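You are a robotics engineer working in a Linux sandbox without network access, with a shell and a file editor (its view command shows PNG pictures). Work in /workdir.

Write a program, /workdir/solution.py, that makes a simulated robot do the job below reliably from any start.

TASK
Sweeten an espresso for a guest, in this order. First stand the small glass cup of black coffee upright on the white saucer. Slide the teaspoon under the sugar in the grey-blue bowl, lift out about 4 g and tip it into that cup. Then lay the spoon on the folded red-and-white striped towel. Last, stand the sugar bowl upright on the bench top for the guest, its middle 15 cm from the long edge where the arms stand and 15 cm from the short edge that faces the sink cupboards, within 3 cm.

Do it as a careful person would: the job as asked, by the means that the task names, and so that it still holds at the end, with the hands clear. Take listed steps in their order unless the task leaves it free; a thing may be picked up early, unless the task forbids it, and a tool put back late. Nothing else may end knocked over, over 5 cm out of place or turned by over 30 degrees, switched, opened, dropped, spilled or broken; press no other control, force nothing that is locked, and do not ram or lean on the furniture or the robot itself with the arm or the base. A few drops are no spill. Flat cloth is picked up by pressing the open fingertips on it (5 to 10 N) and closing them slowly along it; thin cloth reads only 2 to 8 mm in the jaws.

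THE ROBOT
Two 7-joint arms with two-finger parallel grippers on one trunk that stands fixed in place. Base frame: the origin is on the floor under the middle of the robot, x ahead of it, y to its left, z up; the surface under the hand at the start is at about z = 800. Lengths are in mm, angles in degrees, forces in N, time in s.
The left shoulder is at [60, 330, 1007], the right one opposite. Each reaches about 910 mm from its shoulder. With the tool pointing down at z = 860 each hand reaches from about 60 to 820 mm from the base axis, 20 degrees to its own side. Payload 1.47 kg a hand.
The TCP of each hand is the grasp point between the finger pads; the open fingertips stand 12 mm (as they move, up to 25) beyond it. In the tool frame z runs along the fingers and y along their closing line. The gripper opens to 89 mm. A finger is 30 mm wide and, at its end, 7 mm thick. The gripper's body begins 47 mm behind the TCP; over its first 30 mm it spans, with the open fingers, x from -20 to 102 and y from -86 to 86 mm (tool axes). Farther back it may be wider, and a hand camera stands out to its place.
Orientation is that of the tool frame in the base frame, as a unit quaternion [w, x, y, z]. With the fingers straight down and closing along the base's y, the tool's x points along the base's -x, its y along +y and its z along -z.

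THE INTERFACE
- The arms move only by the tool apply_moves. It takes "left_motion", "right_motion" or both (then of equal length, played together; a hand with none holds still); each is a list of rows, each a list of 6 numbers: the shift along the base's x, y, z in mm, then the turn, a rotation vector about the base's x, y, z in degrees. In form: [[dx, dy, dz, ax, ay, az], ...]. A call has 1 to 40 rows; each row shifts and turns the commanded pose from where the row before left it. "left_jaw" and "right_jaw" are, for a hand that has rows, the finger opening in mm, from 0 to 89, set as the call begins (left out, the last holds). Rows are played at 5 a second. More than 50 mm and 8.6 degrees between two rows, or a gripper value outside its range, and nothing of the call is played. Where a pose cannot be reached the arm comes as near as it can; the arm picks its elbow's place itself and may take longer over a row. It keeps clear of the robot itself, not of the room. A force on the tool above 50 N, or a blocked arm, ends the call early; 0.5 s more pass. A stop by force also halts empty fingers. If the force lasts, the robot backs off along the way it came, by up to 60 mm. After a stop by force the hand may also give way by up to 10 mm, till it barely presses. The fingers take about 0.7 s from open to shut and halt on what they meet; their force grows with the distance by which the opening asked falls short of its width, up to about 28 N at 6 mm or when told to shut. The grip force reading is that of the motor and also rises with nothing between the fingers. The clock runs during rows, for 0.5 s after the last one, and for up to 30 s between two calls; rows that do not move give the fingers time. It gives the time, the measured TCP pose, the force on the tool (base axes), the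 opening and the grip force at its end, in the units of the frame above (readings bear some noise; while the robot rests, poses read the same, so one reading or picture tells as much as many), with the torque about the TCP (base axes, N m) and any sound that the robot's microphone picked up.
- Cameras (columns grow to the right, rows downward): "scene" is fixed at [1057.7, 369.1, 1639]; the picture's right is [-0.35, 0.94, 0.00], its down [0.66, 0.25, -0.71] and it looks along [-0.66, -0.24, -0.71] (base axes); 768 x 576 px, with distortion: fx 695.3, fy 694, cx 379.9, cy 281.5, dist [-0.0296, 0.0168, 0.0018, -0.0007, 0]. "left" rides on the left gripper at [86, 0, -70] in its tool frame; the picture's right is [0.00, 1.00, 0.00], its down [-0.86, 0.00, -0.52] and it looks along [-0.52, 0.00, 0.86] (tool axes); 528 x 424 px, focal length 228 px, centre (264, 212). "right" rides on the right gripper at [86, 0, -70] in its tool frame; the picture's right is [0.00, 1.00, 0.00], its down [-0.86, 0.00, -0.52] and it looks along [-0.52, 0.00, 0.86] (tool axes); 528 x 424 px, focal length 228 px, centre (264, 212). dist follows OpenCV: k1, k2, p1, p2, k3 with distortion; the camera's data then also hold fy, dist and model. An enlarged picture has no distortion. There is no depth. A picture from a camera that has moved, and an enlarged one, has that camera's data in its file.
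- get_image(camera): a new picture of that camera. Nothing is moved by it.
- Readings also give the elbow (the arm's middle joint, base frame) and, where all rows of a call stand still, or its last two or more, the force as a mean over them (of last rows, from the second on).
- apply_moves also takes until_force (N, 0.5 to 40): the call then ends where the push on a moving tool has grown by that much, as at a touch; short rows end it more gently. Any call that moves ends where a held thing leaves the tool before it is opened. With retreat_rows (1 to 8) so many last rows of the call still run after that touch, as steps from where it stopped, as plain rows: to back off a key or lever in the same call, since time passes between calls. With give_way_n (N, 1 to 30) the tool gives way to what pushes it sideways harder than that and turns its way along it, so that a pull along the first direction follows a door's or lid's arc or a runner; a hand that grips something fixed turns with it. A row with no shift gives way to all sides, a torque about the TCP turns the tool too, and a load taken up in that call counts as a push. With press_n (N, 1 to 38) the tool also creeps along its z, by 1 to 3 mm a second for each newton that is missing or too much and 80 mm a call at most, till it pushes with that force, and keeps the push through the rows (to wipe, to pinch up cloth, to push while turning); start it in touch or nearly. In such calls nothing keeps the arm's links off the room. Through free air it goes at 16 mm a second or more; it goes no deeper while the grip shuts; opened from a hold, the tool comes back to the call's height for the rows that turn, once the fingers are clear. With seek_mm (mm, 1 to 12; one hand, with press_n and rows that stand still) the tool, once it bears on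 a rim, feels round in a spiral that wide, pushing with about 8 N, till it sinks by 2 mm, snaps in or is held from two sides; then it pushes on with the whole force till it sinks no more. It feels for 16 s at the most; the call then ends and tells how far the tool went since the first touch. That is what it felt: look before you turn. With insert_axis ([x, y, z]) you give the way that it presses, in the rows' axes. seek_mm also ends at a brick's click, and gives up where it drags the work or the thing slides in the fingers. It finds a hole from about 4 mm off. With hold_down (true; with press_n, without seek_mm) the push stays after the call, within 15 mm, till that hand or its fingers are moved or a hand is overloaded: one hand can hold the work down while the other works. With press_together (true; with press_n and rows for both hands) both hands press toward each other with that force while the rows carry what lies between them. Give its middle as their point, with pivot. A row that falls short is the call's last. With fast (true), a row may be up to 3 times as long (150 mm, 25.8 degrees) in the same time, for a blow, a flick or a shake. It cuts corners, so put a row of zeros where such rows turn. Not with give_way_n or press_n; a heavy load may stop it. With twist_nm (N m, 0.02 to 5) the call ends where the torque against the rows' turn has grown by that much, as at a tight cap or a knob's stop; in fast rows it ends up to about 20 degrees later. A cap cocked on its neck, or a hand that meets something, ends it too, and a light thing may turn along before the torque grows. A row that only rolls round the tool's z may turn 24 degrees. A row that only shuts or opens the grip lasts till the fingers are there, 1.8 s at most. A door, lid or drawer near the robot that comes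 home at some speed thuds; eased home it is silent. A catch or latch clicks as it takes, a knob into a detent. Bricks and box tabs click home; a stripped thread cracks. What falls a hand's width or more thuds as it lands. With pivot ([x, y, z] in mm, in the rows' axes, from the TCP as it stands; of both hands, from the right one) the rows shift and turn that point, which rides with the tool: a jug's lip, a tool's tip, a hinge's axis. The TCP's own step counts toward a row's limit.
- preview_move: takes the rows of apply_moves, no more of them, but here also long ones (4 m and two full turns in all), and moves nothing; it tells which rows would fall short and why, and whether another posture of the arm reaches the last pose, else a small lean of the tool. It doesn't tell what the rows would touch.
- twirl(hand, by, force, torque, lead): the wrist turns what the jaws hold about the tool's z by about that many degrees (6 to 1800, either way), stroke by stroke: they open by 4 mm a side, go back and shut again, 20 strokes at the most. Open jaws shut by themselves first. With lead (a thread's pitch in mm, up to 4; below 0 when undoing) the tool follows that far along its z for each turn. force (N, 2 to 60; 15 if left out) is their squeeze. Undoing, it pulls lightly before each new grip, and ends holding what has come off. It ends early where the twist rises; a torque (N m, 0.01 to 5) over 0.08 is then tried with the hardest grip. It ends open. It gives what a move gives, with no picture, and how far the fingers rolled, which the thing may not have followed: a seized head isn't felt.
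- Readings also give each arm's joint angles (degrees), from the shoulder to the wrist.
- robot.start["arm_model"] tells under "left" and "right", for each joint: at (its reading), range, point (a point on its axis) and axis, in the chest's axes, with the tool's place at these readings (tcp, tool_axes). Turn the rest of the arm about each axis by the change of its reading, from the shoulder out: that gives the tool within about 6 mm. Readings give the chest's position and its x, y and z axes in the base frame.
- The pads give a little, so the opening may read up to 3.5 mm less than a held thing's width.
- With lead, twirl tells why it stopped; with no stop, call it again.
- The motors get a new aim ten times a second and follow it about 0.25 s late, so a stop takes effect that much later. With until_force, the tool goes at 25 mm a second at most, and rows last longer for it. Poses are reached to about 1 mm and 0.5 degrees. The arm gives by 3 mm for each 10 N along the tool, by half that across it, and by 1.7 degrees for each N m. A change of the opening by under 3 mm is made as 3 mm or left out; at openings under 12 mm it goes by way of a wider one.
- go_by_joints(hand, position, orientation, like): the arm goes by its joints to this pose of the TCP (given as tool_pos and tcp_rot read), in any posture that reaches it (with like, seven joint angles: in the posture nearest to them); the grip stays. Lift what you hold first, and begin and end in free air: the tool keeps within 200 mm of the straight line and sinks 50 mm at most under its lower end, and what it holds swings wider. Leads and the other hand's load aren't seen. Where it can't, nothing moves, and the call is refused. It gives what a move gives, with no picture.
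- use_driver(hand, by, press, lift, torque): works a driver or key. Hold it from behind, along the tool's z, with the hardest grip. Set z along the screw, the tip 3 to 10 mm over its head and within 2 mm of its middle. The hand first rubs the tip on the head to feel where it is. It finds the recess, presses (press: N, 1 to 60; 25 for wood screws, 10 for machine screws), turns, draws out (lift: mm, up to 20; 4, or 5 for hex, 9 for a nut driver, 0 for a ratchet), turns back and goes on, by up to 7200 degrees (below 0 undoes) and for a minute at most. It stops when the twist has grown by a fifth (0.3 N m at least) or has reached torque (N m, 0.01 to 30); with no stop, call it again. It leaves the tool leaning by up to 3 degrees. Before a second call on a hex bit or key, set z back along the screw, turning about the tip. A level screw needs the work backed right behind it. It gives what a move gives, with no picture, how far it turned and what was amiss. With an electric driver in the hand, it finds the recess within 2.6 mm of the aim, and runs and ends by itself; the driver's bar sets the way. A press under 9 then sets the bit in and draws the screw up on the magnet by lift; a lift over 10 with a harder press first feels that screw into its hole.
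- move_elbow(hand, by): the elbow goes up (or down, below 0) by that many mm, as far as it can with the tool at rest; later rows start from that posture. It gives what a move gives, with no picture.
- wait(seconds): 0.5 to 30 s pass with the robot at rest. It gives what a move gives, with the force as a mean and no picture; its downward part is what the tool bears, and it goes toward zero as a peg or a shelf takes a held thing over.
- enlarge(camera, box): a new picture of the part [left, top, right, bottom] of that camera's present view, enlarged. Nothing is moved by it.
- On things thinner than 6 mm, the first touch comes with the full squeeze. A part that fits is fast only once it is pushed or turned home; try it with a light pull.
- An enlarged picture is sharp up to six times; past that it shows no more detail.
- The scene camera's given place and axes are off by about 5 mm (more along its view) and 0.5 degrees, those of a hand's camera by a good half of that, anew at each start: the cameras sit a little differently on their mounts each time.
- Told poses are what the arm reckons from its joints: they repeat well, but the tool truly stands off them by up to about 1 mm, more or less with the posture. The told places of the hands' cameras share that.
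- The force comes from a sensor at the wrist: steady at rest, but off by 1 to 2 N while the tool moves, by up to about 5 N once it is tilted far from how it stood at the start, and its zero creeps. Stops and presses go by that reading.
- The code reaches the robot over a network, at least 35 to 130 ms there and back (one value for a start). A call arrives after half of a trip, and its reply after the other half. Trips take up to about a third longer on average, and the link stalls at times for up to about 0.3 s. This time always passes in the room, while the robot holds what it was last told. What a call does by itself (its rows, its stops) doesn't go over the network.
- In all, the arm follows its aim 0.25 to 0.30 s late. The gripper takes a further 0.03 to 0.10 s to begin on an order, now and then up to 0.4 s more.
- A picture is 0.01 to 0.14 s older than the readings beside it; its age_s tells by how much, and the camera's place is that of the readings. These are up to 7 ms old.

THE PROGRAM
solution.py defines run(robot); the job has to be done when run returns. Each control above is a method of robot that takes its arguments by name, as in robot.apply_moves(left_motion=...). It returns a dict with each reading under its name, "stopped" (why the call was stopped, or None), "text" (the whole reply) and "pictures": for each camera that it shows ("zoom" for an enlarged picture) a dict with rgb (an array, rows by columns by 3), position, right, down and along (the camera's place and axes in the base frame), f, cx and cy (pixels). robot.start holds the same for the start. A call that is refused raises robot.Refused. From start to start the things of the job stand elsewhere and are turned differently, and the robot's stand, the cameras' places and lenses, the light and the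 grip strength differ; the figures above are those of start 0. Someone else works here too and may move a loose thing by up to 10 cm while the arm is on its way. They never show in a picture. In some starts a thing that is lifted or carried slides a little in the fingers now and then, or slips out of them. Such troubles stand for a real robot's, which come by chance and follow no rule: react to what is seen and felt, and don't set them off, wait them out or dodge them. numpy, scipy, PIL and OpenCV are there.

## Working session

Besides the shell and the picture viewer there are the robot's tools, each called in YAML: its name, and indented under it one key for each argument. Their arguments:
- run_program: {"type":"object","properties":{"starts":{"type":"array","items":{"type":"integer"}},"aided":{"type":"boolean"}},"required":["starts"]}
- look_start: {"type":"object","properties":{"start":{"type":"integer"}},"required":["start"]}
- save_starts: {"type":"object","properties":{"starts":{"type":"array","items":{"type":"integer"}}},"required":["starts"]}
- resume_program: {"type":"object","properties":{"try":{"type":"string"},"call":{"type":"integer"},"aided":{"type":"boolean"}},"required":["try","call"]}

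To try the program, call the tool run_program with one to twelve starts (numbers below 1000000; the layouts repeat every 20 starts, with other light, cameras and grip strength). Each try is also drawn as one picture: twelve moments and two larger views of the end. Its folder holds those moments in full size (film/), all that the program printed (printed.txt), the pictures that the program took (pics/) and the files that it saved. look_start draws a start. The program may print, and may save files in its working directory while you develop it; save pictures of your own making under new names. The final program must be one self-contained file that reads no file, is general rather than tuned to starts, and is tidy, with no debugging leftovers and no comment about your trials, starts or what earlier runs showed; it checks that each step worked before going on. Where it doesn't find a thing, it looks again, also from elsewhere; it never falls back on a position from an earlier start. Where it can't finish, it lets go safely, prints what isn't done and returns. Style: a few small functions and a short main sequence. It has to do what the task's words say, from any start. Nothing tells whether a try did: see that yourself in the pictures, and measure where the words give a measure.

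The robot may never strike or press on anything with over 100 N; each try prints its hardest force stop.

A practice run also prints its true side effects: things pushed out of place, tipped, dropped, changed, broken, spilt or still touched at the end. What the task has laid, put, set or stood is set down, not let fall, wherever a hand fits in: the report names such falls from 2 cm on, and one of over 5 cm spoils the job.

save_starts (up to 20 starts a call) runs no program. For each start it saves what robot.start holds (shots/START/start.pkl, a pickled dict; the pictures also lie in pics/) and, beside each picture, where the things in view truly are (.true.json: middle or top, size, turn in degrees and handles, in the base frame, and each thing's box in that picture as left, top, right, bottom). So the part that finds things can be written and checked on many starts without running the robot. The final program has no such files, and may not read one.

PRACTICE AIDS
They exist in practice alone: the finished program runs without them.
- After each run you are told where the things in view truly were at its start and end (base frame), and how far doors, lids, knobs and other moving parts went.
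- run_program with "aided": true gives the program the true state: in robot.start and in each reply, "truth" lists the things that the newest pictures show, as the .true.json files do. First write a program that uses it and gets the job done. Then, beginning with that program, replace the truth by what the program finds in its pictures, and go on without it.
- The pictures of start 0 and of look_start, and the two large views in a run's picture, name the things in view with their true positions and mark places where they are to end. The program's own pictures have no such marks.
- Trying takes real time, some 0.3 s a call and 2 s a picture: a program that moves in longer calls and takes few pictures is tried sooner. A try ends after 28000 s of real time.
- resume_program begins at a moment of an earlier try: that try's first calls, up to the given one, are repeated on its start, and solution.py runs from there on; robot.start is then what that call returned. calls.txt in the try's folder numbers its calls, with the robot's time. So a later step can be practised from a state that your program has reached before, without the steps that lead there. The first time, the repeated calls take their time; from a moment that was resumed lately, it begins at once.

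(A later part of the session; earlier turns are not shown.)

```bash
cd /workdir && cat src/see.py
```

```text
# ---------------------------------------------------------------- the things and their shapes

BOX_HEIGHT, BOWL_HEIGHT, TOWEL_HEIGHT, SAUCER_WELL, SAUCER_RIM, CUP_HEIGHT = 54, 58, 16, 6, 19, 76

FINGER = np.r_[edge((-14.3, 44.5, -22.5), (-14.3, 44.5, 5.5), 6), edge((-11.3, 44.5, 9.5), (11.7, 44.5, 9.5), 6),
               edge((15.7, 46.5, 9.5), (15.7, 50.5, 9.5), 3), edge((15.7, 51.5, 7.5), (15.7, 51.5, -4.5), 3)]
CUP = [ring(26.3, 75.5), ring(22.5, 28)]
CUP_HANDLE = [edge((32, -3.2, 62), (50, -3.2, 62), 6), edge((32, 3.2, 62), (50, 3.2, 62), 6),
              edge((50, -2.5, 60), (50, 2.5, 60), 2)]
SAUCER = [ring(75, SAUCER_RIM, 40)]
BOWL = [np.r_[ring(47, BOWL_HEIGHT), ring(44.3, BOWL_HEIGHT)]]
SPOON_EDGE = np.array([(-70, 1.5, 2), (-66, 4.2, 1.5), (-55, 4.4, 1.5), (-43, 4, 2.5), (-31, 3.5, 4), (-19, 3, 5.5),
                       (-7, 2.5, 8), (5, 2.1, 10.5), (14, 1.8, 12.5), (22, 1.9, 12.5), (24, 3, 12), (26, 6.5, 11),
                       (30, 10.3, 9.5), (35, 12.8, 8.3), (40, 14, 7.5), (45, 14.4, 7.2), (50, 14, 7.2), (55, 12.7, 7.6),
                       (60, 10.7, 8.2), (65, 7.7, 9), (69, 3.8, 9.8), (70, 0, 10)])
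HANDLE, NECK, SCOOP = (mirrored(line(*part)) for part in (SPOON_EDGE[:10], SPOON_EDGE[6:10], SPOON_EDGE[10:]))
SPOON = [mirrored(np.r_[line((-70, 0, 2), *SPOON_EDGE[:2]), edge(*SPOON_EDGE[1:3], 2)]),
         *(mirrored(line(*part)) for part in (SPOON_EDGE[2:10], SPOON_EDGE[10:16], SPOON_EDGE[15:]))]
SCOOP_INSIDE = mirrored(np.r_[SPOON_EDGE[13:20] * (1, 0.2, 1), SPOON_EDGE[13:20] * (1, 0.6, 1)])
SPOON_SIDE = [np.r_[line((4, 0, 10), (11, 0, 11.4), (17, 0, 11.8), (21, 0, 10.8)),
                    line((4, 0, 12), (11, 0, 13.4), (17, 0, 13.8), (22, 0, 13))],
              line((23, 0, 9), (26, 0, 6), (30, 0, 3.5), (35, 0, 1.5), (40, 0, 0.4), (45, 0, 0), (50, 0, 0.2),
                   (55, 0, 1), (60, 0, 2.7), (65, 0, 5.4), (68, 0, 8))]
HANDLE_END, SCOOP_MIDDLE, SCOOP_FOOT = np.array([(-52, 0, 1.5), (47, 0, 8), (47, 0, 0)])


def ramp(values, low, high):
    return np.clip((values - low) / (high - low), 0, 1)


def grow(mask, pixels):
    return cv2.dilate(np.float32(mask), np.ones((2 * pixels + 1,) * 2))


def tones(picture):
    """The logarithms of red, green and blue, relative to the picture's prevailing colour."""
    logs = smooth(np.log(picture["rgb"] + 10.0), 0.8)
    return np.moveaxis(logs - np.median(logs[:260].reshape(-1, 3), 0), 2, 0)


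def stripes(picture):
    red, green, blue = tones(picture)
    return (red - green - 1.5 * np.abs(green - blue) > 0.3) * grow(blue > -0.15, 4)


def busy(picture):
    green = tones(picture)[1]
    return ramp(smooth(np.abs(green - smooth(green, 2)), 1.0), 0.02, 0.08)


def see_fingers(arm):
    """How far the open fingers seem shifted, which tells how the camera sits on its mount."""
    picture, fingers = arm.picture(), [FINGER, FINGER * (1, -1, 1)]
    marks = [(ramp(tones(picture)[1], -0.3, -0.7), mirrored(FINGER) * (0.8, 1, 1) - (0, 0, 3))]
    pose = fit(picture, fingers, arm.pose, grid(span(9, 1.5), span(9, 1.5), span(9, 1.5)), 0.5, marks)
    return np.zeros(3) if pose is None else apply(np.linalg.inv(arm.pose), pose[:3, 3])


def see_corner(arm):
    """The bench's corner between the long edge at the arms and the short edge on their right."""
    picture = arm.picture()
    red, green, blue = tones(picture)
    step = smooth(red - 2 * blue, 2) - smooth(red - 2 * blue, 10)
    top = ramp(red - blue, 0.25, 0.1) * ramp(green, -0.7, -0.4) * ramp(step, 0.02, -0.02)
    floor = ramp(step, 0, 0.04)
    short, long = edge((0, 0, 0), (240, 0, 0), 16), edge((0, 0, 0), (0, 240, 0), 16)
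    marks = [(top, short + (0, 9, 0)), (floor, short - (0, 9, 0)), (top, long + (9, 0, 0)), (floor, long - (9, 0, 0))]
    return next(scan(picture, arm.serves, [short, long], 5, 0.15, marks, heading=(-2, 0, 2)), None)


def locate(arm, near, roughly, closely):
    """Measures a thing where it is expected or, if it is not there, wherever it shows in the camera's view."""
    found = None if near is None else closely(near)
    if found is None:
        found = next((pose for pose in map(closely, roughly(arm.picture())) if pose is not None), None)
    return found


def see_cup(arm, near=None):
    """The cup's foot, with the x axis along its handle; seen aslant past the spoon, only its rim is clear."""
    def roughly(picture):
        dark = ramp(tones(picture)[1], -0.2, -0.7)
        return scan(picture, arm.serves, CUP, 3, 0.08, [(dark, ring(12, 28, 10)), (1 - dark, ring(33, CUP_HEIGHT, 12))])

    def closely(near):
        picture = arm.close_up(apply(near, (0, 0, 60)), 62)
        cup = fit(picture, CUP[:1], near, NEARBY, 0.5) if arm.holding() else fit(picture, CUP, near, NEARBY, 0.3)
        turned = None if cup is None else fit(picture, CUP_HANDLE, cup, grid(heading=span(180, 2)), 0.3)
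        return cup if turned is None else turned

    return locate(arm, near, roughly, closely)


def see_held_cup(arm, guess):
    """The foot of the cup in the hand, which may have slid away from the guess."""
    steps = grid(span(9, 1.5), span(3, 1.5), np.arange(-36, 15, 1.5))
    return fit(arm.close_up(apply(guess, (0, 0, 60)), 62), CUP, guess, steps, 0.3)


def see_saucer(arm, near=None):
    def roughly(picture):
        white = ramp(tones(picture)[2], -0.3, 0.2) * (1 - grow(stripes(picture), 3))
        return scan(picture, arm.serves, SAUCER, 3, 0.22, [(white, ring(65, 15, 20))])

    def closely(near):
        return fit(arm.close_up(apply(near, (0, 0, 20)), 105), SAUCER, near, NEARBY, 0.38)

    return locate(arm, near, roughly, closely)


def see_bowl(arm, near=None):
    """The sugar bowl's foot, on the box or on the bench."""
    def roughly(picture):
        red, _, blue = tones(picture)
        marks = [(ramp(blue - red, 0.05, 0.25), ring(44.5, BOWL_HEIGHT, 12))]
        return scan(picture, arm.serves, BOWL, 3, 0.15, marks, z=(0, BOX_HEIGHT))

    def closely(near):
        return fit(arm.close_up(apply(near, (0, 0, BOWL_HEIGHT)), 75), BOWL, near, NEARBY, 0.3)

    return locate(arm, near, roughly, closely)


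def spoon_shades(picture):
    """Where the picture is grey, where it glints like steel, and where it shows bare bench or towel."""
    red, green, blue = tones(picture)
    striped, pixels = stripes(picture), picture["f"] / (picture["position"][2] - BENCH)
    contrast = np.sqrt(smooth((green - smooth(green, 6 * pixels)) ** 2, 3 * pixels))
    grey = ramp(np.abs(smooth(red - blue, 1.5)), 0.5, 0.3) * (1 - grow(striped, 2))
    bare = ramp(green, -0.6, -0.3) * ramp(contrast, 0.15, 0.05) * ramp(np.abs(red - blue), 0.3, 0.15)
    return grey, grey * ramp(contrast, 0.05, 0.25), np.maximum(bare, 0.5 * grow(striped, 6))


def see_spoon(arm, near=None):
    """The spoon with its scoop on the bench or the towel; the x axis points to its tip and dips if the handle is up."""
    def roughly(picture):
        grey, glint, bare = spoon_shades(picture)
        lit = ramp(smooth(tones(picture)[1], 3), -1.0, -0.7)
        marks = [(lit * glint, half) for half in np.split(SCOOP_INSIDE, 2)]
        marks += [(busy(picture) * glint, SCOOP_INSIDE), (busy(picture) * lit * grey, SPOON_EDGE[2:10] * (1, 0, 1)),
                  (bare, mirrored(SPOON_EDGE[1::2] + (0, 16, 0)))]
        return scan(picture, arm.serves, [HANDLE[::2], SCOOP[::2]], 5, 0.01, marks, 0.1, heading=range(0, 360, 10))

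    def closely(near):
        picture, foot = arm.close_up(apply(near, (0, 0, 8)), 100), apply(near, SCOOP_FOOT)
        on_towel = sample(smooth(stripes(picture), 30), project(picture, foot)) > 0.05
        frame = place(foot, BENCH + TOWEL_HEIGHT * on_towel, bearing(near[:2, 0]))
        steps = grid(span(15, 2.5), span(15, 2.5), 0, span(15, 3), range(-8, 48, 2))
        past_end = 1 - 0.5 * busy(picture), grid((-75, -78, -81), span(4, 4), 2)[:, :3] - SCOOP_FOOT
        pose = fit(picture, [part - SCOOP_FOOT for part in SPOON], frame, steps, 0.32, [past_end], 0.1)
        if pose is None:
            return None
        hollow = project(picture, apply(pose, SCOOP_INSIDE - SCOOP_FOOT))
        shades = spoon_shades(picture)[1], ramp(smooth(tones(picture)[1], 1.5), 0.0, -0.25)
        log('   shades', [sample(shade, hollow).mean().round(2) for shade in shades], 'pitch', round(pitch_of(pose), 1))
        like_steel = np.prod([sample(shade, hollow).mean() for shade in shades]) > 0.36
        return pose @ shift(*-SCOOP_FOOT) if like_steel else None

    return locate(arm, near, roughly, closely)


def see_towel(arm, _near=None):
    """The middle of the rectangle that the towel's red stripes span."""
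    picture = arm.picture()
    points = on_plane(picture, cv2.medianBlur(stripes(picture), 3), BENCH + TOWEL_HEIGHT)
    if len(points) < 300:
        return None
    middle = np.median(points, 0)
    for _ in range(4):
        middle, size, _ = cv2.minAreaRect(np.float32(points[np.linalg.norm(points - middle, axis=1) < 115]))
    log('   towel size', size)
    return place(middle, BENCH + TOWEL_HEIGHT) if 115 < min(size) and max(size) < 185 else None


def see_held_spoon(arm, guess, empty):
    """The spoon that is held by its handle's end, and the share of its scoop that sugar covers.

    A heap blurs the scoop's outline, so slide and roll are only sought widely for a spoon known to be empty."""
    picture = arm.close_up(apply(guess, (34, 0, 10)), 38)
    slide, roll = (span(10, 2.5), span(24, 8)) if empty else (0, span(4, 4))
    steps = grid(slide, span(3, 1.5), pitch=span(16, 1), roll=roll)
    pose = fit(picture, [NECK - HANDLE_END, SCOOP - HANDLE_END], guess @ shift(*HANDLE_END), steps, 0.25, faint=0.1)
    if pose is None:
        return None, None
    spoon = pose @ shift(*-HANDLE_END)
    return spoon, sample(smooth(busy(picture), 4), project(picture, apply(spoon, SCOOP_INSIDE))).mean()


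def see_heap(arm, guess):
    """The spoon as seen from its side, and the grams on it by the area of the heap above its rim."""
    picture = arm.close_up(apply(guess, SCOOP_MIDDLE), 30)
    steps = grid(span(9, 1), pitch=span(10, 0.5))
    pose = fit(picture, [part - HANDLE_END for part in SPOON_SIDE], guess @ shift(*HANDLE_END), steps, 0.3, faint=0.05)
    if pose is None:
        return None, None
    spoon = pose @ shift(*-HANDLE_END)
    pixels = project(picture, apply(spoon, grid(np.arange(34, 72, 0.25), 0, np.arange(9.5, 21, 0.25))[:, :3]))
    shades = sample(smooth(picture["rgb"][..., 0], 0.8), pixels).reshape(152, -1)
    wall, sugar = np.percentile(shades, (25, 98))
    white = np.uint8(shades > max(0.65 * wall + 0.35 * sugar, 1.4 * wall))
    area = np.cumprod(cv2.morphologyEx(white, cv2.MORPH_CLOSE, np.ones((9, 9))), 1).sum() / 16
    log('   heap area', area, wall, sugar)
    return spoon, 1.0 + 0.0225 * area
```

```bash
cd /workdir && cat src/job.py
```

```text
# ---------------------------------------------------------------- the job

# Poses of the hand, in the frame of the thing that it holds.
CUP_GRIP = shift(-3, 0, 50) @ tool(35)
PICK_GRIP = shift(0, 0, 25.5) @ tool()
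SCOOP_GRIP = shift(*HANDLE_END) @ tool(65) @ shift(z=-10)
RIM_GRIP = shift(0, -44, 54) @ tool()

FACE_DOWN = place((0, 0), 15.6, 0, 4.6) @ turn("x", 180)  # how the spoon rests when it is turned over
TIP = shift(70, 0, 10)
RAISED, STEEP = 5.5, 17  # pitch of a spoon that lies face down, and of one that is propped on something
GRAMS = 4.0

# Viewpoints to search from, one after the other.
VIEWS = {
    "corner of the bench": [((600, -290), 0, 0), ((520, -380), 10, 40), ((640, -200), 0, 0, 1220)],
    "saucer": [((540, 280),), ((600, 120),), ((540, 460),), ((440, 200),)],
    "cup": [((640, 320),), ((640, 160),), ((620, 480),), ((480, 250),)],
    "sugar bowl": [((470, -130),), ((470, -290),), ((560, 0),)],
    "spoon": [((470, -290),), ((620, -150),), ((420, -140),), ((600, -380),), ((480, 80),)],
    "towel": [((620, -140),), ((580, -320),), ((580, 0),)],
}
PARKED = {"left": (480, 360), "right": (500, -400)}

# Arm postures, as joint angles.
RESTING = {"left": [20, -33, -34, 136, 7, 58, -62], "right": [13, -31, -31, 136, 7, 52, -53]}
REACHING_ACROSS = [95, 30, -60, 98, 58, 42, -53]
ROLLED_OVER = [95, 30, -60, 98, 58, 42, 127]
SCOOPING = [41, -13, -19, 124, 28, 59, -80]
WATCHING = [45, -44, -17, 147, -20, 66, -142]


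class Job:
    """What is known so far: places as poses in the base frame, the held spoon as a pose in the left hand."""

    def __init__(self, robot):
        readings = dict(robot.start)
        self.left, self.right = Arm(robot, "left", readings), Arm(robot, "right", readings)
        self.goal = self.cup = self.bowl = self.spoon = None
        self.sugar = "in the bowl"


def viewpoint(arm, xy, lean=28.0, heading=None, z=1150.0):
    """The hand's pose that has its camera over a place; at a lean of 31 degrees it looks straight down."""
    heading = arm.outward(np.array(xy), 165) if heading is None else heading
    return place(xy, z, heading) @ tool(lean) @ np.linalg.inv(CAMERA)


def park(arm):
    with suppress(Trouble):
        arm.swing(viewpoint(arm, PARKED[arm.side]), jaw=89)
    arm.go_by_joints(viewpoint(arm, PARKED[arm.side]), RESTING[arm.side])


def search(arm, thing, see):
    for view in VIEWS[thing]:
        arm.swing(viewpoint(arm, *view), jaw=89)
        found = see(arm)
        if found is not None:
            return found
    raise Trouble(f"the {thing} was not found")


def apart(one, other):
    return np.linalg.norm(one[:2, 3] - other[:2, 3])


def short_of(goal, start, distance):
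    """The start, moved level toward the goal till it is no farther from it than this."""
    return shift(*(goal[:2, 3] - start[:2, 3]) * max(0, 1 - distance / (apart(goal, start) + 1e-9))) @ start


def come_down(arm, thing, see, target, grasp, heights, along_fingers=False, **options):
    """Closes in on a thing, looking at every height, and starts over if it has been moved."""
    level = 0
    for _ in range(5 * len(heights)):
        away = -grasp(target)[:3, 2] if along_fingers else np.array([0, 0, 1])
        pose = shift(*heights[level] * away) @ grasp(target)
        if level == 0:
            arm.swing(pose, **options)
        else:
            arm.move(pose, speed=80, until_force=8)
        seen = see(arm, target)
        if seen is not None and within(grasp(target), grasp(seen), *((30, 25) if level == 0 else (6, 10))):
            level += 1
        elif seen is not None or level > 0:
            arm.move(shift(*(heights[0] - heights[level]) * away) @ arm.aim, speed=80)
            level = 0
        else:
            break
        target = target if seen is None else seen
        if level == len(heights):
            return target
    raise Trouble(f"the {thing} was lost from sight")


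def survey(job):
    """Calibrates the hands' cameras and finds the guest's place from the bench's corner."""
    for arm in (job.left, job.right):
        arm.camera_error = arm.camera_error + see_fingers(arm)
    corner = search(job.right, "corner of the bench", see_corner)
    job.left.corner = job.right.corner = corner[:2, 3]
    job.goal = apply(corner, (150, 150, 0))[:2]


def cup_grasp(arm, cup):
    """Leans the hand away from the machines, with its closing line clear of the handle and its wrist bent."""
    headings = arm.reach(cup[:2, 3]) + np.r_[-60:-21, 22:61]
    off_handle = np.abs(wrap(2 * (headings - bearing(cup[:2, 0])))) / 2
    cost = np.abs(headings - heading_of(arm.aim)) + 20 * np.maximum(off_handle - 30, 0)
    return place(cup[:2, 3], cup[2, 3], headings[np.argmin(cost)]) @ CUP_GRIP


def carry_cup(arm, cup, saucer):
    """Takes the cup low over the bench and, if it still hangs clear of the rim, on to just over the saucer's well."""
    side = np.sign(heading_of(arm.aim) - arm.reach(arm.aim[:2, 3]))

    def over(foot):
        xy = foot[:2, 3]
        return place(xy, BENCH + SAUCER_WELL, arm.reach(xy) + side * max(38, arm.room(xy, 140))) @ CUP_GRIP

    beside = over(short_of(saucer, cup, 120))
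    arm.rise(30, speed=40)
    arm.swing(shift(z=24) @ beside, speed=50, spin=25)
    arm.taken_at = shift(z=-SAUCER_WELL) @ beside
    held = see_held_cup(arm, arm.pose @ np.linalg.inv(CUP_GRIP))
    if held is None or held[2, 3] < BENCH + SAUCER_RIM + 4:
        raise Trouble("the cup has slid in the left hand")
    saucer = come_down(arm, "saucer", see_saucer, saucer, over, (24,), speed=50, spin=25)
    arm.move(shift(z=24) @ over(saucer), speed=40)
    return saucer


def seat_cup(job):
    """The left hand stands the cup on the saucer."""
    arm = job.left
    saucer, cup = search(arm, "saucer", see_saucer), search(arm, "cup", see_cup)
    cup = come_down(arm, "cup", see_cup, cup, lambda cup: cup_grasp(arm, cup), (138, 58, 0), jaw=82)
    arm.take("cup", 50, 59)
    saucer = carry_cup(arm, cup, saucer)
    arm.touch_down(48, force=4)
    arm.release(82)
    arm.rise(118, speed=100)
    job.cup, saucer = see_cup(arm, shift(z=SAUCER_WELL) @ saucer), see_saucer(arm, saucer)
    if job.cup is None or saucer is None or apart(job.cup, saucer) > 10:
        raise Trouble("the cup does not stand in the middle of the saucer")
    park(arm)


def settled(spoon):
    """The spoon's pose, taken as level unless it is propped up steeply."""
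    level = place(spoon[:2, 3], apply(spoon, SCOOP_FOOT)[2], bearing(spoon[:2, 0]))
    return spoon if pitch_of(spoon) > STEEP else level


def leaning(job, spoon):
    """How far, and from which bearing, the hand must lean to keep its body off a bowl or cup close to the spoon."""
    for vessel in (job.bowl, job.cup):
        ahead, aside, _ = apply(np.linalg.inv(spoon), vessel[:3, 3])
        overlap = 55 - np.hypot(max(ahead - 110, -45 - ahead, 0), max(abs(aside) - 86, 0))
        if overlap > 4 and pitch_of(spoon) <= STEEP:
            return min(0.7 * overlap, 28), bearing(vessel[:2, 3] - spoon[:2, 3])
    return 0, 0


def spoon_grasp(job, spoon):
    """The right hand's pose with its fingers across the spoon's neck."""
    spoon, reach = settled(spoon), job.right.reach(spoon[:2, 3])
    heading = reach + np.clip(wrap(bearing(spoon[:2, 0]) - reach), -170, 170)
    lean, vessel = leaning(job, spoon)
    leant = place(spoon[:2, 3], spoon[2, 3], vessel, -lean)
    return leant @ place((0, 0), 0, heading - vessel, pitch_of(spoon)) @ PICK_GRIP


def pick_spoon(job, spoon):
    """The right hand takes the spoon to the place that is free for the bowl; tells whether it lay face down.

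    On the bare bench a raised handle means face down, so a spoon that lay awkwardly is put there and taken anew."""
    arm = job.right
    for _ in range(3):
        spoon = come_down(arm, "spoon", see_spoon, spoon, lambda spoon: spoon_grasp(job, spoon), (130, 45, 22),
                          along_fingers=True, jaw=22)
        pitch, spoon = pitch_of(spoon), settled(spoon)
        lean, _ = leaning(job, spoon)
        arm.move(shift(z=22) @ spoon_grasp(job, spoon), jaw=15 if lean else 22)
        arm.follow([shift(z=-25 if pitch > STEEP else -45) @ arm.aim], speed=12, until_force=3 + 0.2 * lean)
        arm.rise(0.5 - 0.1 * lean)
        arm.take("spoon", 3.5, 9)
        free = place(job.goal, BENCH, bearing(spoon[:2, 0]) + arm.reach(job.goal) - arm.reach(spoon[:2, 3]))
        landing = free @ np.linalg.inv(spoon) @ arm.aim
        arm.rise(135 if spoon[1, 3] > job.bowl[1, 3] - 90 else 22, speed=60)
        arm.move(shift(z=arm.aim[2, 3] - landing[2, 3]) @ landing, speed=100)
        arm.taken_at = landing
        if not lean and (abs(pitch) < RAISED or (pitch < STEEP and apart(spoon, free) < 30)):
            return pitch > RAISED
        put_back(arm)
        arm.rise(130, speed=100)
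        spoon = free
    raise Trouble("the spoon could not be taken squarely")


def meeting(job, height=38, pitch=28):
    """The spoon's pose where it changes hands."""
    return place(job.goal, BENCH + height, -65, pitch)


def standing_by(job):
    return shift(0, -100, 100) @ meeting(job) @ PICK_GRIP @ shift(z=-40)


def hand_over(job, face_down):
    """The left hand takes the spoon's end; for a spoon that is face down it comes rolled over, and then rolls back."""
    left, right = job.left, job.right
    meet = meeting(job, 100, 65) if face_down else meeting(job)
    grasp = meet @ (FACE_DOWN if face_down else np.eye(4)) @ SCOOP_GRIP
    right.swing(meeting(job, 22, 0) @ PICK_GRIP)
    right.taken_at = meeting(job, 0, 0) @ PICK_GRIP
    right.move(meet @ PICK_GRIP)
    left.go_by_joints(shift(0, 60, 100) @ grasp @ shift(z=-70), ROLLED_OVER if face_down else REACHING_ACROSS)
    left.move(grasp @ shift(z=-70), jaw=24)
    right.make_sure()
    left.move(grasp, speed=60)
    left.take("spoon", 6, 11)
    left.taken_at, job.spoon = meeting(job, 14, 15) @ SCOOP_GRIP, np.linalg.inv(SCOOP_GRIP)
    right.release(24)
    right.move(right.aim @ shift(z=-40), standing_by(job))
    if face_down:
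        left.move(*[grasp @ turn("z", roll) for roll in (60, 120, 180)])
        left.move(meeting(job, 60) @ SCOOP_GRIP, speed=80)
    check_spoon(job, empty=True)
    if not within(job.spoon, np.linalg.inv(SCOOP_GRIP), 22, 24):
        raise Trouble("the spoon sits askew in the left hand")


def check_spoon(job, empty=False):
    """Measures how the spoon sits in the left hand; tells whether there is sugar on it."""
    hand = job.left.pose
    spoon, covered = see_held_spoon(job.left, hand @ (np.linalg.inv(SCOOP_GRIP) if empty else job.spoon), empty)
    if spoon is None:
        raise Trouble("the spoon is not seen in the left hand")
    job.spoon = np.linalg.inv(hand) @ spoon
    return covered > 0.48


def spoon_at(job, frame, ahead, height, pitch, aside=0.0, roll=0.0):
    """The left hand's pose that has the spoon's tip at a place in a vessel's frame."""
    tip = frame @ place((ahead, aside), height, 0, pitch) @ turn("x", roll)
    return tip @ np.linalg.inv(job.spoon @ TIP)


def lead_spoon(job, frame, way, **options):
    job.left.move(*[spoon_at(job, frame, *step) for step in way], **options)


def scoop(job, rim, lift_pitch):
    """Feels for the bowl's bottom, slides the spoon along it and lifts it out at a pitch that limits the heap."""
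    arm = job.left
    lead_spoon(job, rim, [(-14, 5, 60), (-18, -12, 64), (-12, -38, 63)], speed=50, spin=25)
    arm.touch_down(24, force=1.2, speed=4)
    bottom = (arm.pose @ job.spoon @ TIP)[2, 3] - rim[2, 3]
    log('bottom', bottom)
    way = [(-8, bottom + 2, 61), (5, bottom + 1.5, 53), (18, bottom + 1.5, 46), (28, bottom + 3.5, 41),
           (31, bottom + 8, max(lift_pitch, 38)), (29, -25, lift_pitch), (26, -8, lift_pitch), (22, 0, 14)]
    lead_spoon(job, rim, way, speed=20, spin=15)


def weigh(job, rim):
    """Shows the spoonful side-on to the right hand's camera, against the bowl's dark wall."""
    readings = []
    for height in (3, -4):
        lead_spoon(job, rim, [(22, height, 12, -10, -15)], speed=20, spin=15, rest=2)
        spoon, grams = see_heap(job.right, job.left.pose @ job.spoon)
        if spoon is None:
            return None
        job.spoon = np.linalg.inv(job.left.pose) @ spoon
        readings.append(grams)
    return np.mean(readings)


def rim_of(bowl):
    return place(bowl[:2, 3], bowl[2, 3] + BOWL_HEIGHT, -90)


def tip_back(job):
    lead_spoon(job, rim_of(job.bowl), [(8, -10, 30), (0, -20, 75), (-20, 30, 65)], speed=40, spin=25)
    job.sugar = "in the bowl"


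def fill_spoon(job):
    """Scoops, and tips back and scoops again, until the spoonful looks like 4 g."""
    left, right = job.left, job.right
    lift_pitch = 37.5
    for tried in range(6):
        above = spoon_at(job, rim_of(job.bowl), -20, 60, 35)
        left.swing(above, speed=100, spin=25)
        if tried == 0:
            left.go_by_joints(above, SCOOPING)
        bowl = see_bowl(left, job.bowl)
        if bowl is None:
            raise Trouble("the sugar bowl was lost from sight")
        job.bowl, rim = bowl, rim_of(bowl)
        eye = shift(-192, 0, 73) @ place(rim[:2, 3], rim[2, 3], 180) @ tool(-12) @ np.linalg.inv(CAMERA)
        if tried == 0:
            right.go_by_joints(shift(0, -170, 80) @ eye, WATCHING, jaw=89)
        right.move(eye)
        scoop(job, rim, lift_pitch)
        grams = weigh(job, rim)
        log('GRAMS', grams, 'pitch', lift_pitch)
        if grams is not None and abs(grams - GRAMS) < 0.6 + 0.1 * tried:
            lead_spoon(job, rim, [(20, 5, 10), (20, 35, 0)], speed=30, spin=15)
            job.sugar = "on the spoon"
            right.move(shift(0, -170, 80) @ eye)
            return
        tip_back(job)
        if grams is None or not within(job.spoon, np.linalg.inv(SCOOP_GRIP), 28, 30):
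            raise Trouble("the spoon has shifted in the left hand")
        lift_pitch = np.clip(lift_pitch + np.clip(2 * (grams - GRAMS), -3, 3), 30, 42)
    raise Trouble("no spoonful came near enough to 4 g")


def pour(job):
    """Turns the spoon over its tip inside the cup's mouth, and checks that it was full before and is empty after."""
    arm = job.left
    for _ in range(4):
        mouth = place(job.cup[:2, 3], BENCH + SAUCER_WELL + CUP_HEIGHT, arm.outward(job.cup[:2, 3], 344))
        lead_spoon(job, mouth, [(14, 65, 0)], speed=70, spin=15)
        cup = see_cup(arm, place(job.cup[:2, 3], BENCH + SAUCER_WELL))
        if cup is None:
            raise Trouble("the cup was lost from sight")
        moved, job.cup = apart(cup, job.cup), cup
        if moved < 10:
            break
    if not check_spoon(job):
        job.sugar = "in the bowl"
        raise Trouble("there is no sugar on the spoon")
    mouth[:2, 3] = job.cup[:2, 3]
    lead_spoon(job, mouth, [(14, 20, 0), (12, 9, 15), (9, -1, 30), (7, -9, 45), (5, -13, 60), (2, -13, 82)],
               speed=30, spin=15, rest=3)
    job.sugar = "in the cup"
    lead_spoon(job, mouth, [(2, 20, 70), (8, 65, 30), (14, 65, 0)], speed=60, spin=30)
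    if check_spoon(job):
        job.sugar = "on the spoon"
        raise Trouble("sugar is left on the spoon")


def sweeten(job):
    """The right hand fetches the spoon for the left, which fills it and tips it into the cup."""
    if job.sugar == "in the cup":
        return
    if not job.left.holding():
        job.sugar, job.bowl = "in the bowl", search(job.right, "sugar bowl", see_bowl)
        hand_over(job, face_down=pick_spoon(job, search(job.right, "spoon", see_spoon)))
        job.left.rise(70, speed=60)
        fill_spoon(job)
    pour(job)


def bring_back(job):
    """The left hand brings the empty spoon to just over the place where it changes hands."""
    arm, home = job.left, meeting(job, 48) @ np.linalg.inv(job.spoon)
    if not within(arm.aim, home, 80, 45):
        arm.follow([shift(z=max(0, BENCH + 200 - (arm.aim @ job.spoon @ TIP)[2, 3])) @ arm.aim], speed=80)
        arm.go_by_joints(shift(z=170) @ home, REACHING_ACROSS)
    arm.move(home, speed=80)


def hand_back(job):
    """The right hand takes the spoon by its neck, out of the left."""
    left, right, meet = job.left, job.right, meeting(job)
    grasp = meet @ shift(z=-6) @ PICK_GRIP
    park(right)
    bring_back(job)
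    right.swing(standing_by(job), jaw=24)
    check_spoon(job, empty=True)
    left.move(meet @ np.linalg.inv(job.spoon))
    right.move(grasp @ shift(z=-40))
    right.move(grasp, speed=40)
    right.take("spoon", 4.5, 9)
    right.taken_at = meeting(job, 0, 0) @ PICK_GRIP
    left.release(24)
    left.move(left.aim @ shift(z=-70), shift(0, 60, 100) @ left.aim @ shift(z=-70))
    park(left)
    right.move(meeting(job, 22, 0) @ PICK_GRIP)


def lay_spoon(job):
    """The right hand lays the spoon face up on the towel."""
    arm = job.right
    towel = search(arm, "towel", see_towel)
    if not job.left.holding():
        spoon = search(arm, "spoon", see_spoon)
        if apart(spoon, towel) < 50:
            return
        if pick_spoon(job, spoon):
            hand_over(job, face_down=True)
    if job.left.holding():
        hand_back(job)
    heading = arm.reach(towel[:2, 3])

    def over(towel):
        short = np.clip(np.linalg.norm(towel[:2, 3] - SHOULDER["right"]) - 695, 0, 45)
        return place(towel[:2, 3] - short * unit(heading), towel[2, 3] + 1, heading, -7) @ PICK_GRIP

    arm.swing(place(job.goal + (30, 0), BENCH + 44, heading, -7) @ PICK_GRIP, speed=100)
    towel = come_down(arm, "towel", see_towel, towel, over, (27,), speed=100)
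    arm.move(shift(z=27) @ over(towel), speed=60)
    arm.touch_down(40, force=3)
    arm.release(22)
    laid = place(arm.pose[:2, 3], towel[2, 3], heading)
    arm.rise(30, speed=80)
    arm.move(shift(*-25 * unit(heading), 60) @ arm.aim)
    spoon, towel = see_spoon(arm, laid), see_towel(arm)
    if spoon is None or towel is None or apart(spoon, towel) > 55:
        raise Trouble("the spoon does not lie on the towel")


def serve_bowl(job):
    """The right hand carries the bowl by its rim, clear of the box under it, to the guest's place."""
    arm, goal = job.right, place(job.goal, BENCH)

    def pinch(bowl):
        return place(bowl[:2, 3], bowl[2, 3], 90) @ RIM_GRIP

    bowl = come_down(arm, "sugar bowl", see_bowl, search(arm, "sugar bowl", see_bowl), pinch, (110, 40, 0), jaw=30)
    arm.take("sugar bowl", 4, 11)
    arm.rise(25, speed=40)
    arm.move(*[shift(z=25) @ pinch(foot) for foot in (short_of(goal, bowl, 85), goal)], speed=80)
    arm.touch_down(45, force=5)
    arm.release(30)
    arm.rise(110, speed=80)
    bowl = see_bowl(arm, goal)
    if bowl is None or apart(bowl, goal) > 15:
        raise Trouble("the sugar bowl does not stand in its place")


def put_back(arm):
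    """Sets what the hand holds down where it was taken."""
    home = arm.taken_at
    top = max(arm.aim[2, 3], home[2, 3] + 25)
    with suppress(Trouble):
        arm.rise(top - arm.aim[2, 3], speed=60)
        arm.swing(shift(z=top - home[2, 3]) @ home, speed=80, spin=25)
        arm.move(shift(z=25) @ home, speed=60)
    if arm.holding():
        arm.touch_down(arm.aim[2, 3] - home[2, 3] + 25, force=4)
    arm.release(min(89, arm.read("width") + 16))


def withdraw(job, arm):
    """Leaves a hand empty and out of the other's way."""
    if arm is job.left and arm.holding() == "spoon":
        with suppress(Trouble):
            if job.sugar == "on the spoon":
                lead_spoon(job, rim_of(job.bowl), [(20, 50, 0), (20, 5, 10)], speed=60, spin=15)
                tip_back(job)
            bring_back(job)
    if arm.holding():
        put_back(arm)
    else:
        arm.release(min(89, arm.read("width") + 12))
    if arm.aim[2, 3] < 1010:
        arm.follow([arm.aim @ shift(z=-50)], speed=80)
        arm.follow([shift(z=max(0, 1010 - arm.aim[2, 3])) @ arm.aim], speed=100)
    park(arm)


def recover(job):
    """Parks both hands, an empty one first, for another attempt; a spoonful of sugar stays where it is."""
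    for arm in sorted((job.left, job.right), key=lambda arm: bool(arm.holding())):
        if not (arm is job.left and arm.holding() and job.sugar == "on the spoon"):
            withdraw(job, arm)


def attempt(job, step, tries):
    for _ in range(tries):
        try:
            log('STEP', step.__name__)
            return step(job)
        except Trouble as trouble:
            print(f"{trouble}.".capitalize())
            log('TROUBLE', trouble)
            recover(job)
    raise Trouble("every attempt failed")


STEPS = [
    (survey, 2, "find the bench's corner"),
    (seat_cup, 5, "stand the cup on the saucer"),
    (sweeten, 12, "tip the sugar into the cup"),
    (lay_spoon, 9, "lay the spoon on the towel"),
    (serve_bowl, 5, "stand the sugar bowl in its place"),
]


def run(robot):
    job = Job(robot)
    for index, (step, tries, _) in enumerate(STEPS):
        try:
            attempt(job, step, tries)
        except (Trouble, robot.Refused) as trouble:
            for arm in (job.right, job.left):
                with suppress(Trouble, robot.Refused):
                    withdraw(job, arm)
            print(f"Stopped: {trouble}. Not done:", "; ".join(words for _, _, words in STEPS[index:]))
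            return
    print("The job is done.")
```

View /workdir/view/a.png

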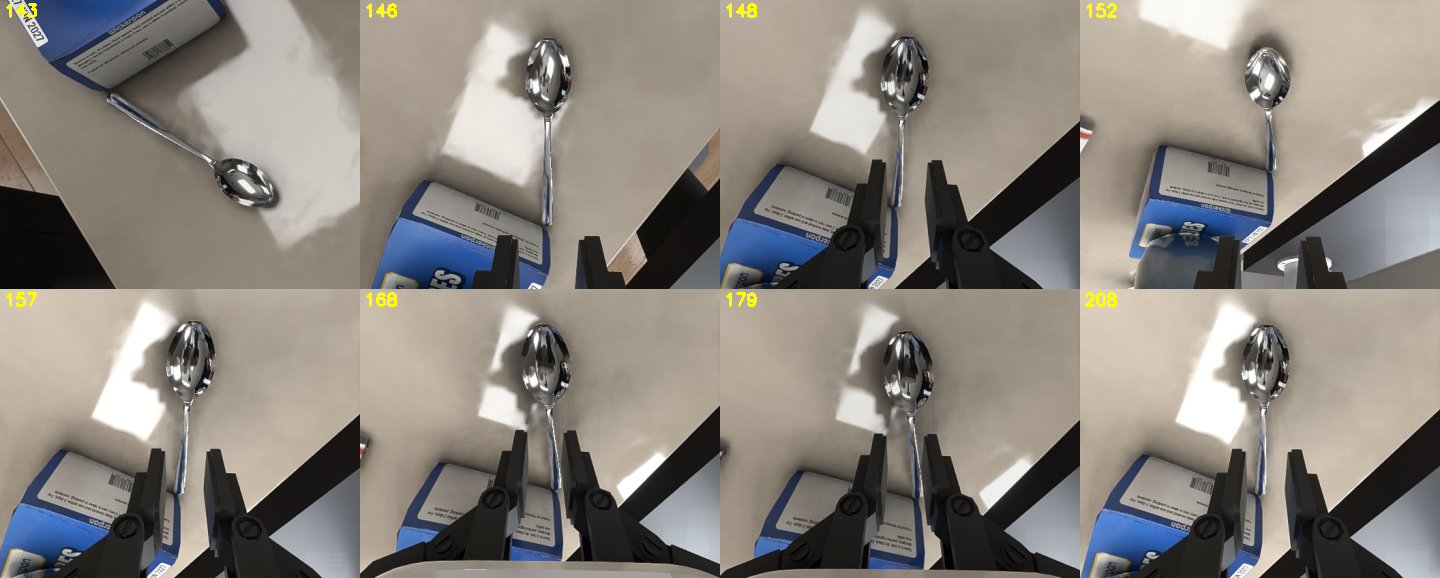

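```bash
cd /workdir && cat src/arm.py src/fit.py; cat exp/w1.py; cat src/x.py; cat tools/mk.sh tools/final.sh
```

```text
"""Sweetens an espresso: cup onto the saucer, a spoon of sugar into it, spoon onto the towel, bowl to the guest."""
from contextlib import suppress

import cv2
import numpy as np
from scipy.spatial.transform import Rotation

BENCH = 800.0
SHOULDER = {"left": np.array([60.0, 330.0]), "right": np.array([60.0, -330.0])}


class Trouble(Exception):
    """A step that could not be completed."""


# ---------------------------------------------------------------- poses

def shift(x=0.0, y=0.0, z=0.0):
    pose = np.eye(4)
    pose[:3, 3] = x, y, z
    return pose


def turn(axis, degrees):
    pose = np.eye(4)
    pose[:3, :3] = Rotation.from_euler(axis, degrees, degrees=True).as_matrix()
    return pose


def place(xy, z, heading=0.0, pitch=0.0):
    """A frame at (xy, z) whose x axis has this heading and dips by pitch."""
    return shift(xy[0], xy[1], z) @ turn("z", heading) @ turn("y", pitch)


def tool(lean=0.0):
    """Fingers down, camera ahead, the hand leaning back by so many degrees."""
    return turn("y", -lean) @ turn("x", 180)


def apply(pose, points):
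    return np.asarray(points, float) @ pose[:3, :3].T + pose[:3, 3]


def wrap(degrees):
    return (degrees + 180) % 360 - 180


def bearing(vector):
    return np.degrees(np.arctan2(vector[1], vector[0]))


def unit(heading):
    return np.array([np.cos(np.radians(heading)), np.sin(np.radians(heading))])


def heading_of(pose):
    """Heading of a tool pose: where its camera side faces, from its closing line."""
    return wrap(bearing(pose[:2, 1]) + 90)


def pitch_of(pose):
    return -np.degrees(np.arcsin(pose[2, 0]))


def difference(start, end):
    spin = Rotation.from_matrix(end[:3, :3] @ start[:3, :3].T).as_rotvec(degrees=True)
    return np.r_[end[:3, 3] - start[:3, 3], spin]


def within(start, end, millimetres, degrees):
    step = difference(start, end)
    return np.linalg.norm(step[:3]) < millimetres and np.linalg.norm(step[3:]) < degrees


def advance(pose, step):
    out = pose.copy()
    out[:3, 3] += step[:3]
    out[:3, :3] = Rotation.from_rotvec(step[3:], degrees=True).as_matrix() @ pose[:3, :3]
    return out


# ---------------------------------------------------------------- arms

CAMERA = shift(86, 0, -70)


class Arm:
    def __init__(self, robot, side, readings):
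        self.robot, self.side, self.readings = robot, side, readings
        self.aim = self.pose
        self.load = self.taken_at = None
        self.camera_error = np.zeros(3)
        self.corner = np.full(2, -np.inf)

    def read(self, name):
        return self.readings[f"{self.side}_{name}"]

    @property
    def pose(self):
        w, x, y, z = self.read("tcp_rot")
        pose = shift(*self.read("tool_pos"))
        pose[:3, :3] = Rotation.from_quat([x, y, z, w]).as_matrix()
        return pose

    def holding(self):
        """What is in the hand, if it has not slipped out."""
        if self.read("width") < 1.5 or f"{self.side} hand): the held thing left" in str(self.readings.get("stopped")):
            self.load = None
        return self.load

    def make_sure(self):
        load = self.load
        if load and not self.holding():
            raise Trouble(f"the {load} slipped out of the {self.side} hand")

    def play(self, rows, jaw=None, **options):
        """Plays rows; returns why they were stopped, or None."""
        if jaw is not None:
            options[f"{self.side}_jaw"] = float(jaw)
        for first in range(0, len(rows), 40):
            options[f"{self.side}_motion"] = np.asarray(rows[first:first + 40], float).tolist()
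            self.readings.update(self.robot.apply_moves(**options))
            if self.readings["stopped"]:
                break
        return self.readings["stopped"]

    def follow(self, poses, speed=200.0, spin=40.0, rest=0, **options):
        """Goes through the poses at mm/s and degrees/s; returns why it stopped, or None."""
        rows, at = [], self.aim
        for pose in poses:
            step = difference(at, pose)
            seconds = max(np.linalg.norm(step[:3]) / speed, np.linalg.norm(step[3:]) / spin)
            count = max(1, int(np.ceil(5 * seconds - 0.05)))
            rows += [step / count] * count
            at = pose
        stopped = self.play(rows + [np.zeros(6)] * rest, **options)
        arrived = not stopped and within(at, self.pose, 2.5, 1.5)
        self.aim = advance(at, 0.4 * difference(at, self.pose)) if arrived else self.pose
        self.make_sure()
        return stopped

    def move(self, *poses, **options):
        """Goes through free air and makes sure of arriving."""
        if self.follow(poses, **options) or not within(poses[-1], self.pose, 6, 4):
            raise Trouble(f"the {self.side} hand did not get where it was sent")

    def rise(self, height, **options):
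        self.move(shift(z=height) @ self.aim, **options)

    def touch_down(self, depth, force, speed=10.0):
        """Goes straight down until it meets something."""
        if not self.follow([shift(z=-depth) @ self.aim], speed=speed, until_force=force):
            raise Trouble(f"the {self.side} hand met nothing on its way down")

    def swing(self, goal, **options):
        """Goes to a pose far off, turning the way round that the wrist's last joint allows."""
        start = self.aim
        here, there = self.reach(start[:2, 3]), self.reach(goal[:2, 3])
        joint = self.read("joint angles")[6] * (1 if self.side == "left" else -1)
        wound = joint + wrap(heading_of(start) - here - joint)
        sweep = 0.0 if within(start, goal, 30, 20) else wrap(heading_of(goal) - there) + there - wound - here
        rest = difference(start, turn("z", -sweep) @ goal)
        way = []
        for part in np.linspace(0, 1, int(abs(sweep) / 30) + 2)[1:]:
            pose = turn("z", sweep * part) @ advance(start, rest * part)
            pose[:3, 3] = start[:3, 3] + part * (goal[:3, 3] - start[:3, 3])
            way.append(pose)
        self.move(*way, **options)

    def go_by_joints(self, goal, posture, **options):
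        """Goes through wide free air into a known posture, whatever turns the joints have gathered."""
        x, y, z, w = Rotation.from_matrix(goal[:3, :3]).as_quat()
        try:
            self.readings.update(self.robot.go_by_joints(hand=self.side, position=goal[:3, 3].tolist(),
                                                         orientation=[w, x, y, z], like=posture))
        except self.robot.Refused as refusal:
            raise Trouble(f"the {self.side} arm could not change its posture") from refusal
        self.aim = self.pose
        self.make_sure()
        self.move(goal, **options)

    def take(self, thing, narrowest, widest):
        """Shuts the fingers on a thing of known width."""
        self.play([np.zeros(6)] * 2, jaw=0)
        if not narrowest < self.read("width") < widest:
            raise Trouble(f"the {self.side} hand did not get the {thing}")
        self.load, self.taken_at = thing, self.aim

    def release(self, opening):
        self.load = None
        self.play([np.zeros(6)] * 2, jaw=opening)

    def reach(self, xy):
        """The bearing of a place from the shoulder."""
        return bearing(xy - SHOULDER[self.side])

    def serves(self, places):
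        """Which places are on the bench and within reach."""
        return (places > self.corner).all(1) & (np.linalg.norm(places - SHOULDER[self.side], axis=1) < 810)

    def room(self, xy, overhang):
        """How far a hand at xy must turn aside for its wrist, so far behind, to have room beside the shoulder."""
        far = np.linalg.norm(xy - SHOULDER[self.side])
        return np.degrees(np.arccos(np.clip((far ** 2 + overhang ** 2 - 340 ** 2) / (2 * far * overhang), -1, 1)))

    def outward(self, xy, overhang):
        """A heading at xy that keeps the wrist on the arm's own side."""
        return self.reach(xy) + self.room(xy, overhang) * (1 if self.side == "right" else -1)

    def corrected(self, picture):
        position = picture["position"] - self.pose[:3, :3] @ self.camera_error
        return {**picture, "position": position, "along": np.asarray(picture["along"])}

    def picture(self):
        return self.corrected(self.robot.get_image(camera=self.side)["pictures"][self.side])

    def close_up(self, point, radius):
        """An enlarged picture of what lies within radius of a point."""
        ray = apply(np.linalg.inv(self.pose @ CAMERA @ turn("y", -31)), point)
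        size, scale = np.array([528.0, 424.0]), 228.0 / max(ray[2], 1.0)
        half = np.clip(scale * radius / size[1], 1 / 12, 0.5) * size
        middle = np.clip(size / 2 + scale * np.array([ray[1], -ray[0]]), half, size - half)
        box = [int(round(edge)) for edge in np.r_[middle - half, middle + half]]
        return self.corrected(self.robot.enlarge(camera=self.side, box=box)["pictures"]["zoom"])


# ---------------------------------------------------------------- fitting outlines to pictures

def axes(picture):
    return np.array([picture["right"], picture["down"], picture["along"]])


def project(picture, points):
    """Pixel places, as column + 1j * row, of points in the base frame."""
    ray = (points - picture["position"]) @ axes(picture).T
    scale = picture["f"] / np.maximum(ray[..., 2], 1)
    return (ray[..., 0] + 1j * ray[..., 1]) * scale + picture["cx"] + 1j * picture["cy"]


def on_plane(picture, mask, z):
    """Where the marked pixels lie, if they are at this height."""
    rays = np.c_[columns + 0.5 - picture["cx"], rows + 0.5 - picture["cy"], np.full(len(rows), picture["f"])]
    rays = rays @ axes(picture)
    return (picture["position"] + rays * (z - picture["position"][2]) / rays[:, 2:])[:, :2]


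def sample(image, pixels):
    """The image's values at these pixels, zero outside it."""
    padded = np.pad(image, 1)
    return padded[np.clip(pixels.imag + 1, 0, image.shape[0] + 1).astype(int),
                  np.clip(pixels.real + 1, 0, image.shape[1] + 1).astype(int)]


def smooth(image, sigma):
    return cv2.GaussianBlur(np.float32(image), (0, 0), sigma)


def edge_field(picture, sigma, faint):
    """For each pixel the doubled direction of the edge there, of length 1 where it is clear."""
    image = smooth(np.log(picture["rgb"] + 25.0), 0.7)
    across, down = cv2.Sobel(image, -1, 1, 0), cv2.Sobel(image, -1, 0, 1)
    xx, yy, xy = (smooth(product.sum(2), sigma) for product in (across ** 2, down ** 2, across * down))
    power = xx + yy
    crest = cv2.dilate(power, np.ones((int(2 * sigma) * 2 + 1,) * 2))
    return (yy - xx - 2j * xy) / (np.sqrt(power * crest) + 6 * np.percentile(power, 25) + faint)


def line(*points):
    """The straight pieces between successive points."""
    points = np.array(points, float)
    return np.stack([points[:-1], points[1:]], 1)


def edge(start, end, count):
    return line(*np.linspace(start, end, count + 1))


def mirrored(points):
    return np.r_[points, points * (1, -1, 1)]


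def ring(radius, height, count=28):
    return line(*[(*radius * unit(angle), height) for angle in np.linspace(0, 360, count + 1)])


def posed(frame, steps, points):
    """The points under each step (x, y, z, heading, pitch, roll) from a frame."""
    spins = frame[:3, :3] @ Rotation.from_euler("ZYX", steps[:, 3:], degrees=True).as_matrix()
    return points @ spins.transpose(0, 2, 1) + apply(frame, steps[:, :3])[:, None]


def grid(x=0, y=0, z=0, heading=0, pitch=0, roll=0):
    return np.stack(np.meshgrid(x, y, z, heading, pitch, roll), -1).reshape(-1, 6).astype(float)


def span(half, step):
    return np.arange(-half, half + step / 2, step)


NEARBY = grid(span(24, 1.5), span(24, 1.5))


def rate(picture, field, outlines, marks, frame, steps):
    """For every step, from 0 to 1: how well all outlines lie on edges and all marks on their shades."""
    scores = []
    for some in np.array_split(steps, len(steps) // 4000 + 1):
        score = 1.0
        for outline in outlines:
            ends = project(picture, posed(frame, some, outline.reshape(-1, 3)))
            along = np.conj(ends[:, 1::2] - ends[:, ::2]) ** 2
            match = sample(field, (ends[:, 1::2] + ends[:, ::2]) / 2) * along / (np.abs(along) + 1e-9)
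            score = score * np.maximum(match.real.mean(1), 0.01) ** (1 / len(outlines))
        for shade, points in marks:
            score = score * sample(shade, project(picture, posed(frame, some, points.reshape(-1, 3)))).mean(1)
        scores.append(score)
    return np.concatenate(scores)


def blur_for(picture, frame, millimetres):
    return max(1.2, 0.4 * millimetres * picture["f"] / np.linalg.norm(frame[:3, 3] - picture["position"]))


def fit(picture, outlines, frame, steps, least, marks=(), faint=0.01):
    """Refines a grid of steps from a frame to the pose where the outlines fit best; None if it rates under least."""
    spread = np.array([values[1] - values[0] if len(values) > 2 else 0 for values in map(np.unique, steps.T)])
    chance = np.random.default_rng(0)
    for sigma in np.geomspace(blur_for(picture, frame, spread[:2].max()), 1.0, 5):
        scores = rate(picture, edge_field(picture, sigma, faint), outlines, marks, frame, steps)
        best = steps[np.argsort(-scores)[:60]]
        spread = spread * 0.55
        steps = np.r_[best, np.repeat(best, 25, 0) + chance.normal(size=(25 * len(best), 6)) * spread]
    x, y, z, heading, pitch, roll = best[0]
    log('   fit', round(scores.max(), 2), 'of', least, best[0])
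    return frame @ place((x, y), z, heading, pitch) @ turn("x", roll) if scores.max() > least else None


def scan(picture, allowed, outlines, spacing, least, marks, faint=0.01, **others):
    """Yields the likeliest places of outlines on the allowed part of the bench, from a grid so many mm apart."""
    frame = place(picture["position"], BENCH)
    reach = 1.3 * (picture["position"][2] - BENCH)
    steps = grid(span(reach, spacing), span(reach, spacing), **others)
    points = apply(frame, steps[:, :3])
    steps = steps[sample(np.ones(picture["rgb"].shape[:2], bool), project(picture, points)) & allowed(points[:, :2])]
    if len(steps) == 0:
        return
    scores = rate(picture, edge_field(picture, blur_for(picture, frame, spacing), faint), outlines, marks, frame, steps)
    for _ in range(3):
        around = np.linalg.norm(steps[:, :2] - steps[scores.argmax(), :2], axis=1) < 45
        scores[around] = 0
        found = fit(picture, outlines, frame, steps[around], least, marks, faint)
        if found is not None:
            yield found
import json,glob,sys
exec(open('/workdir/src/arm.py').read()+open('/workdir/src/fit.py').read()+open('/workdir/src/see.py').read()+open('/workdir/src/job.py').read())
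np.set_printoptions(precision=1,suppress=True,linewidth=200)
def log(*a): print(*a)
class Fake:
    def __init__(s,run,k):
        f=glob.glob(f'/workdir/runs/{run}/pics/{k:03d}_*.png')[0]; j=json.load(open(f[:-3]+'json'))
        s.p={k:np.array(v) if isinstance(v,list) else v for k,v in j.items()}; s.p['rgb']=cv2.imread(f)[...,::-1]
        C=np.eye(4); C[:3,0]=-s.p['down']; C[:3,1]=s.p['right']; C[:3,2]=s.p['along']; C[:3,3]=s.p['position']
        s.pose=C@np.linalg.inv(CAMERA@turn('y',-31))
    def close_up(s,*a): return s.p
    picture=close_up
def desc(sp):
    d=SCOOP_GRIP@sp; return apply(d,HANDLE_END)-HANDLE_END, Rotation.from_matrix(d[:3,:3]).as_euler('ZYX',degrees=True)
if __name__=='__main__':
    sp=np.linalg.inv(SCOOP_GRIP)
    for k,slide in ((104,10),(142,0),(147,0)):
        a=Fake('043_start413',k); r,c=see_held_spoon(a,a.pose@sp,slide); sp=np.linalg.inv(a.pose)@r; print(k,desc(sp),c)
    for k in (110,126,141,142,147):
        a=Fake('043_start413',k); n=a.pose@np.linalg.inv(SCOOP_GRIP); print(k,a.pose[:3,3],Rotation.from_matrix(n[:3,:3]).as_euler('ZYX',degrees=True))


def run(robot):
    job = Job(robot); job.goal = np.array([430., -280.]); job.left.corner = job.right.corner = job.goal - 150
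    job.bowl, job.cup = place((400, -50), 854), place((457, 331), 806); job.sugar = 'in the cup'
    job.right.camera_error = see_fingers(job.right)
    attempt(job, lay_spoon, 4)
#!/bin/sh
cd /workdir; for p in "$@"; do cat src/$p.py; done > solution.py; python -c "import solution" ; rm -f log.txt
#!/bin/sh
cd /workdir; cat src/arm.py src/fit.py src/see.py src/job.py | grep -v '^ *log(' > solution.py; python -c "import solution"
awk 'length > 120 {print FILENAME": "FNR": "length}' solution.py
python - <<'P'
import ast,collections
t=ast.parse(open('/workdir/solution.py').read())
load=collections.Counter(); store=set()
for n in ast.walk(t):
    if isinstance(n,ast.Name): (load.update([n.id]) if isinstance(n.ctx,ast.Load) else store.add(n.id))
    if isinstance(n,ast.Attribute): (load.update([n.attr]) if isinstance(n.ctx,ast.Load) else store.add(n.attr))
    if isinstance(n,(ast.FunctionDef,ast.ClassDef)): store.add(n.name)
print('unused',sorted(s for s in store if not load[s]))
for f in ast.walk(t):
    if isinstance(f,ast.FunctionDef):
        l={n.id for n in ast.walk(f) if isinstance(n,ast.Name) and isinstance(n.ctx,ast.Load)}
        s={n.id for n in ast.walk(f) if isinstance(n,ast.Name) and isinstance(n.ctx,ast.Store)}|{a.arg for a in f.args.args}
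        if s-l-{'_'}: print(f.name,s-l)
P
wc -l solution.py
```

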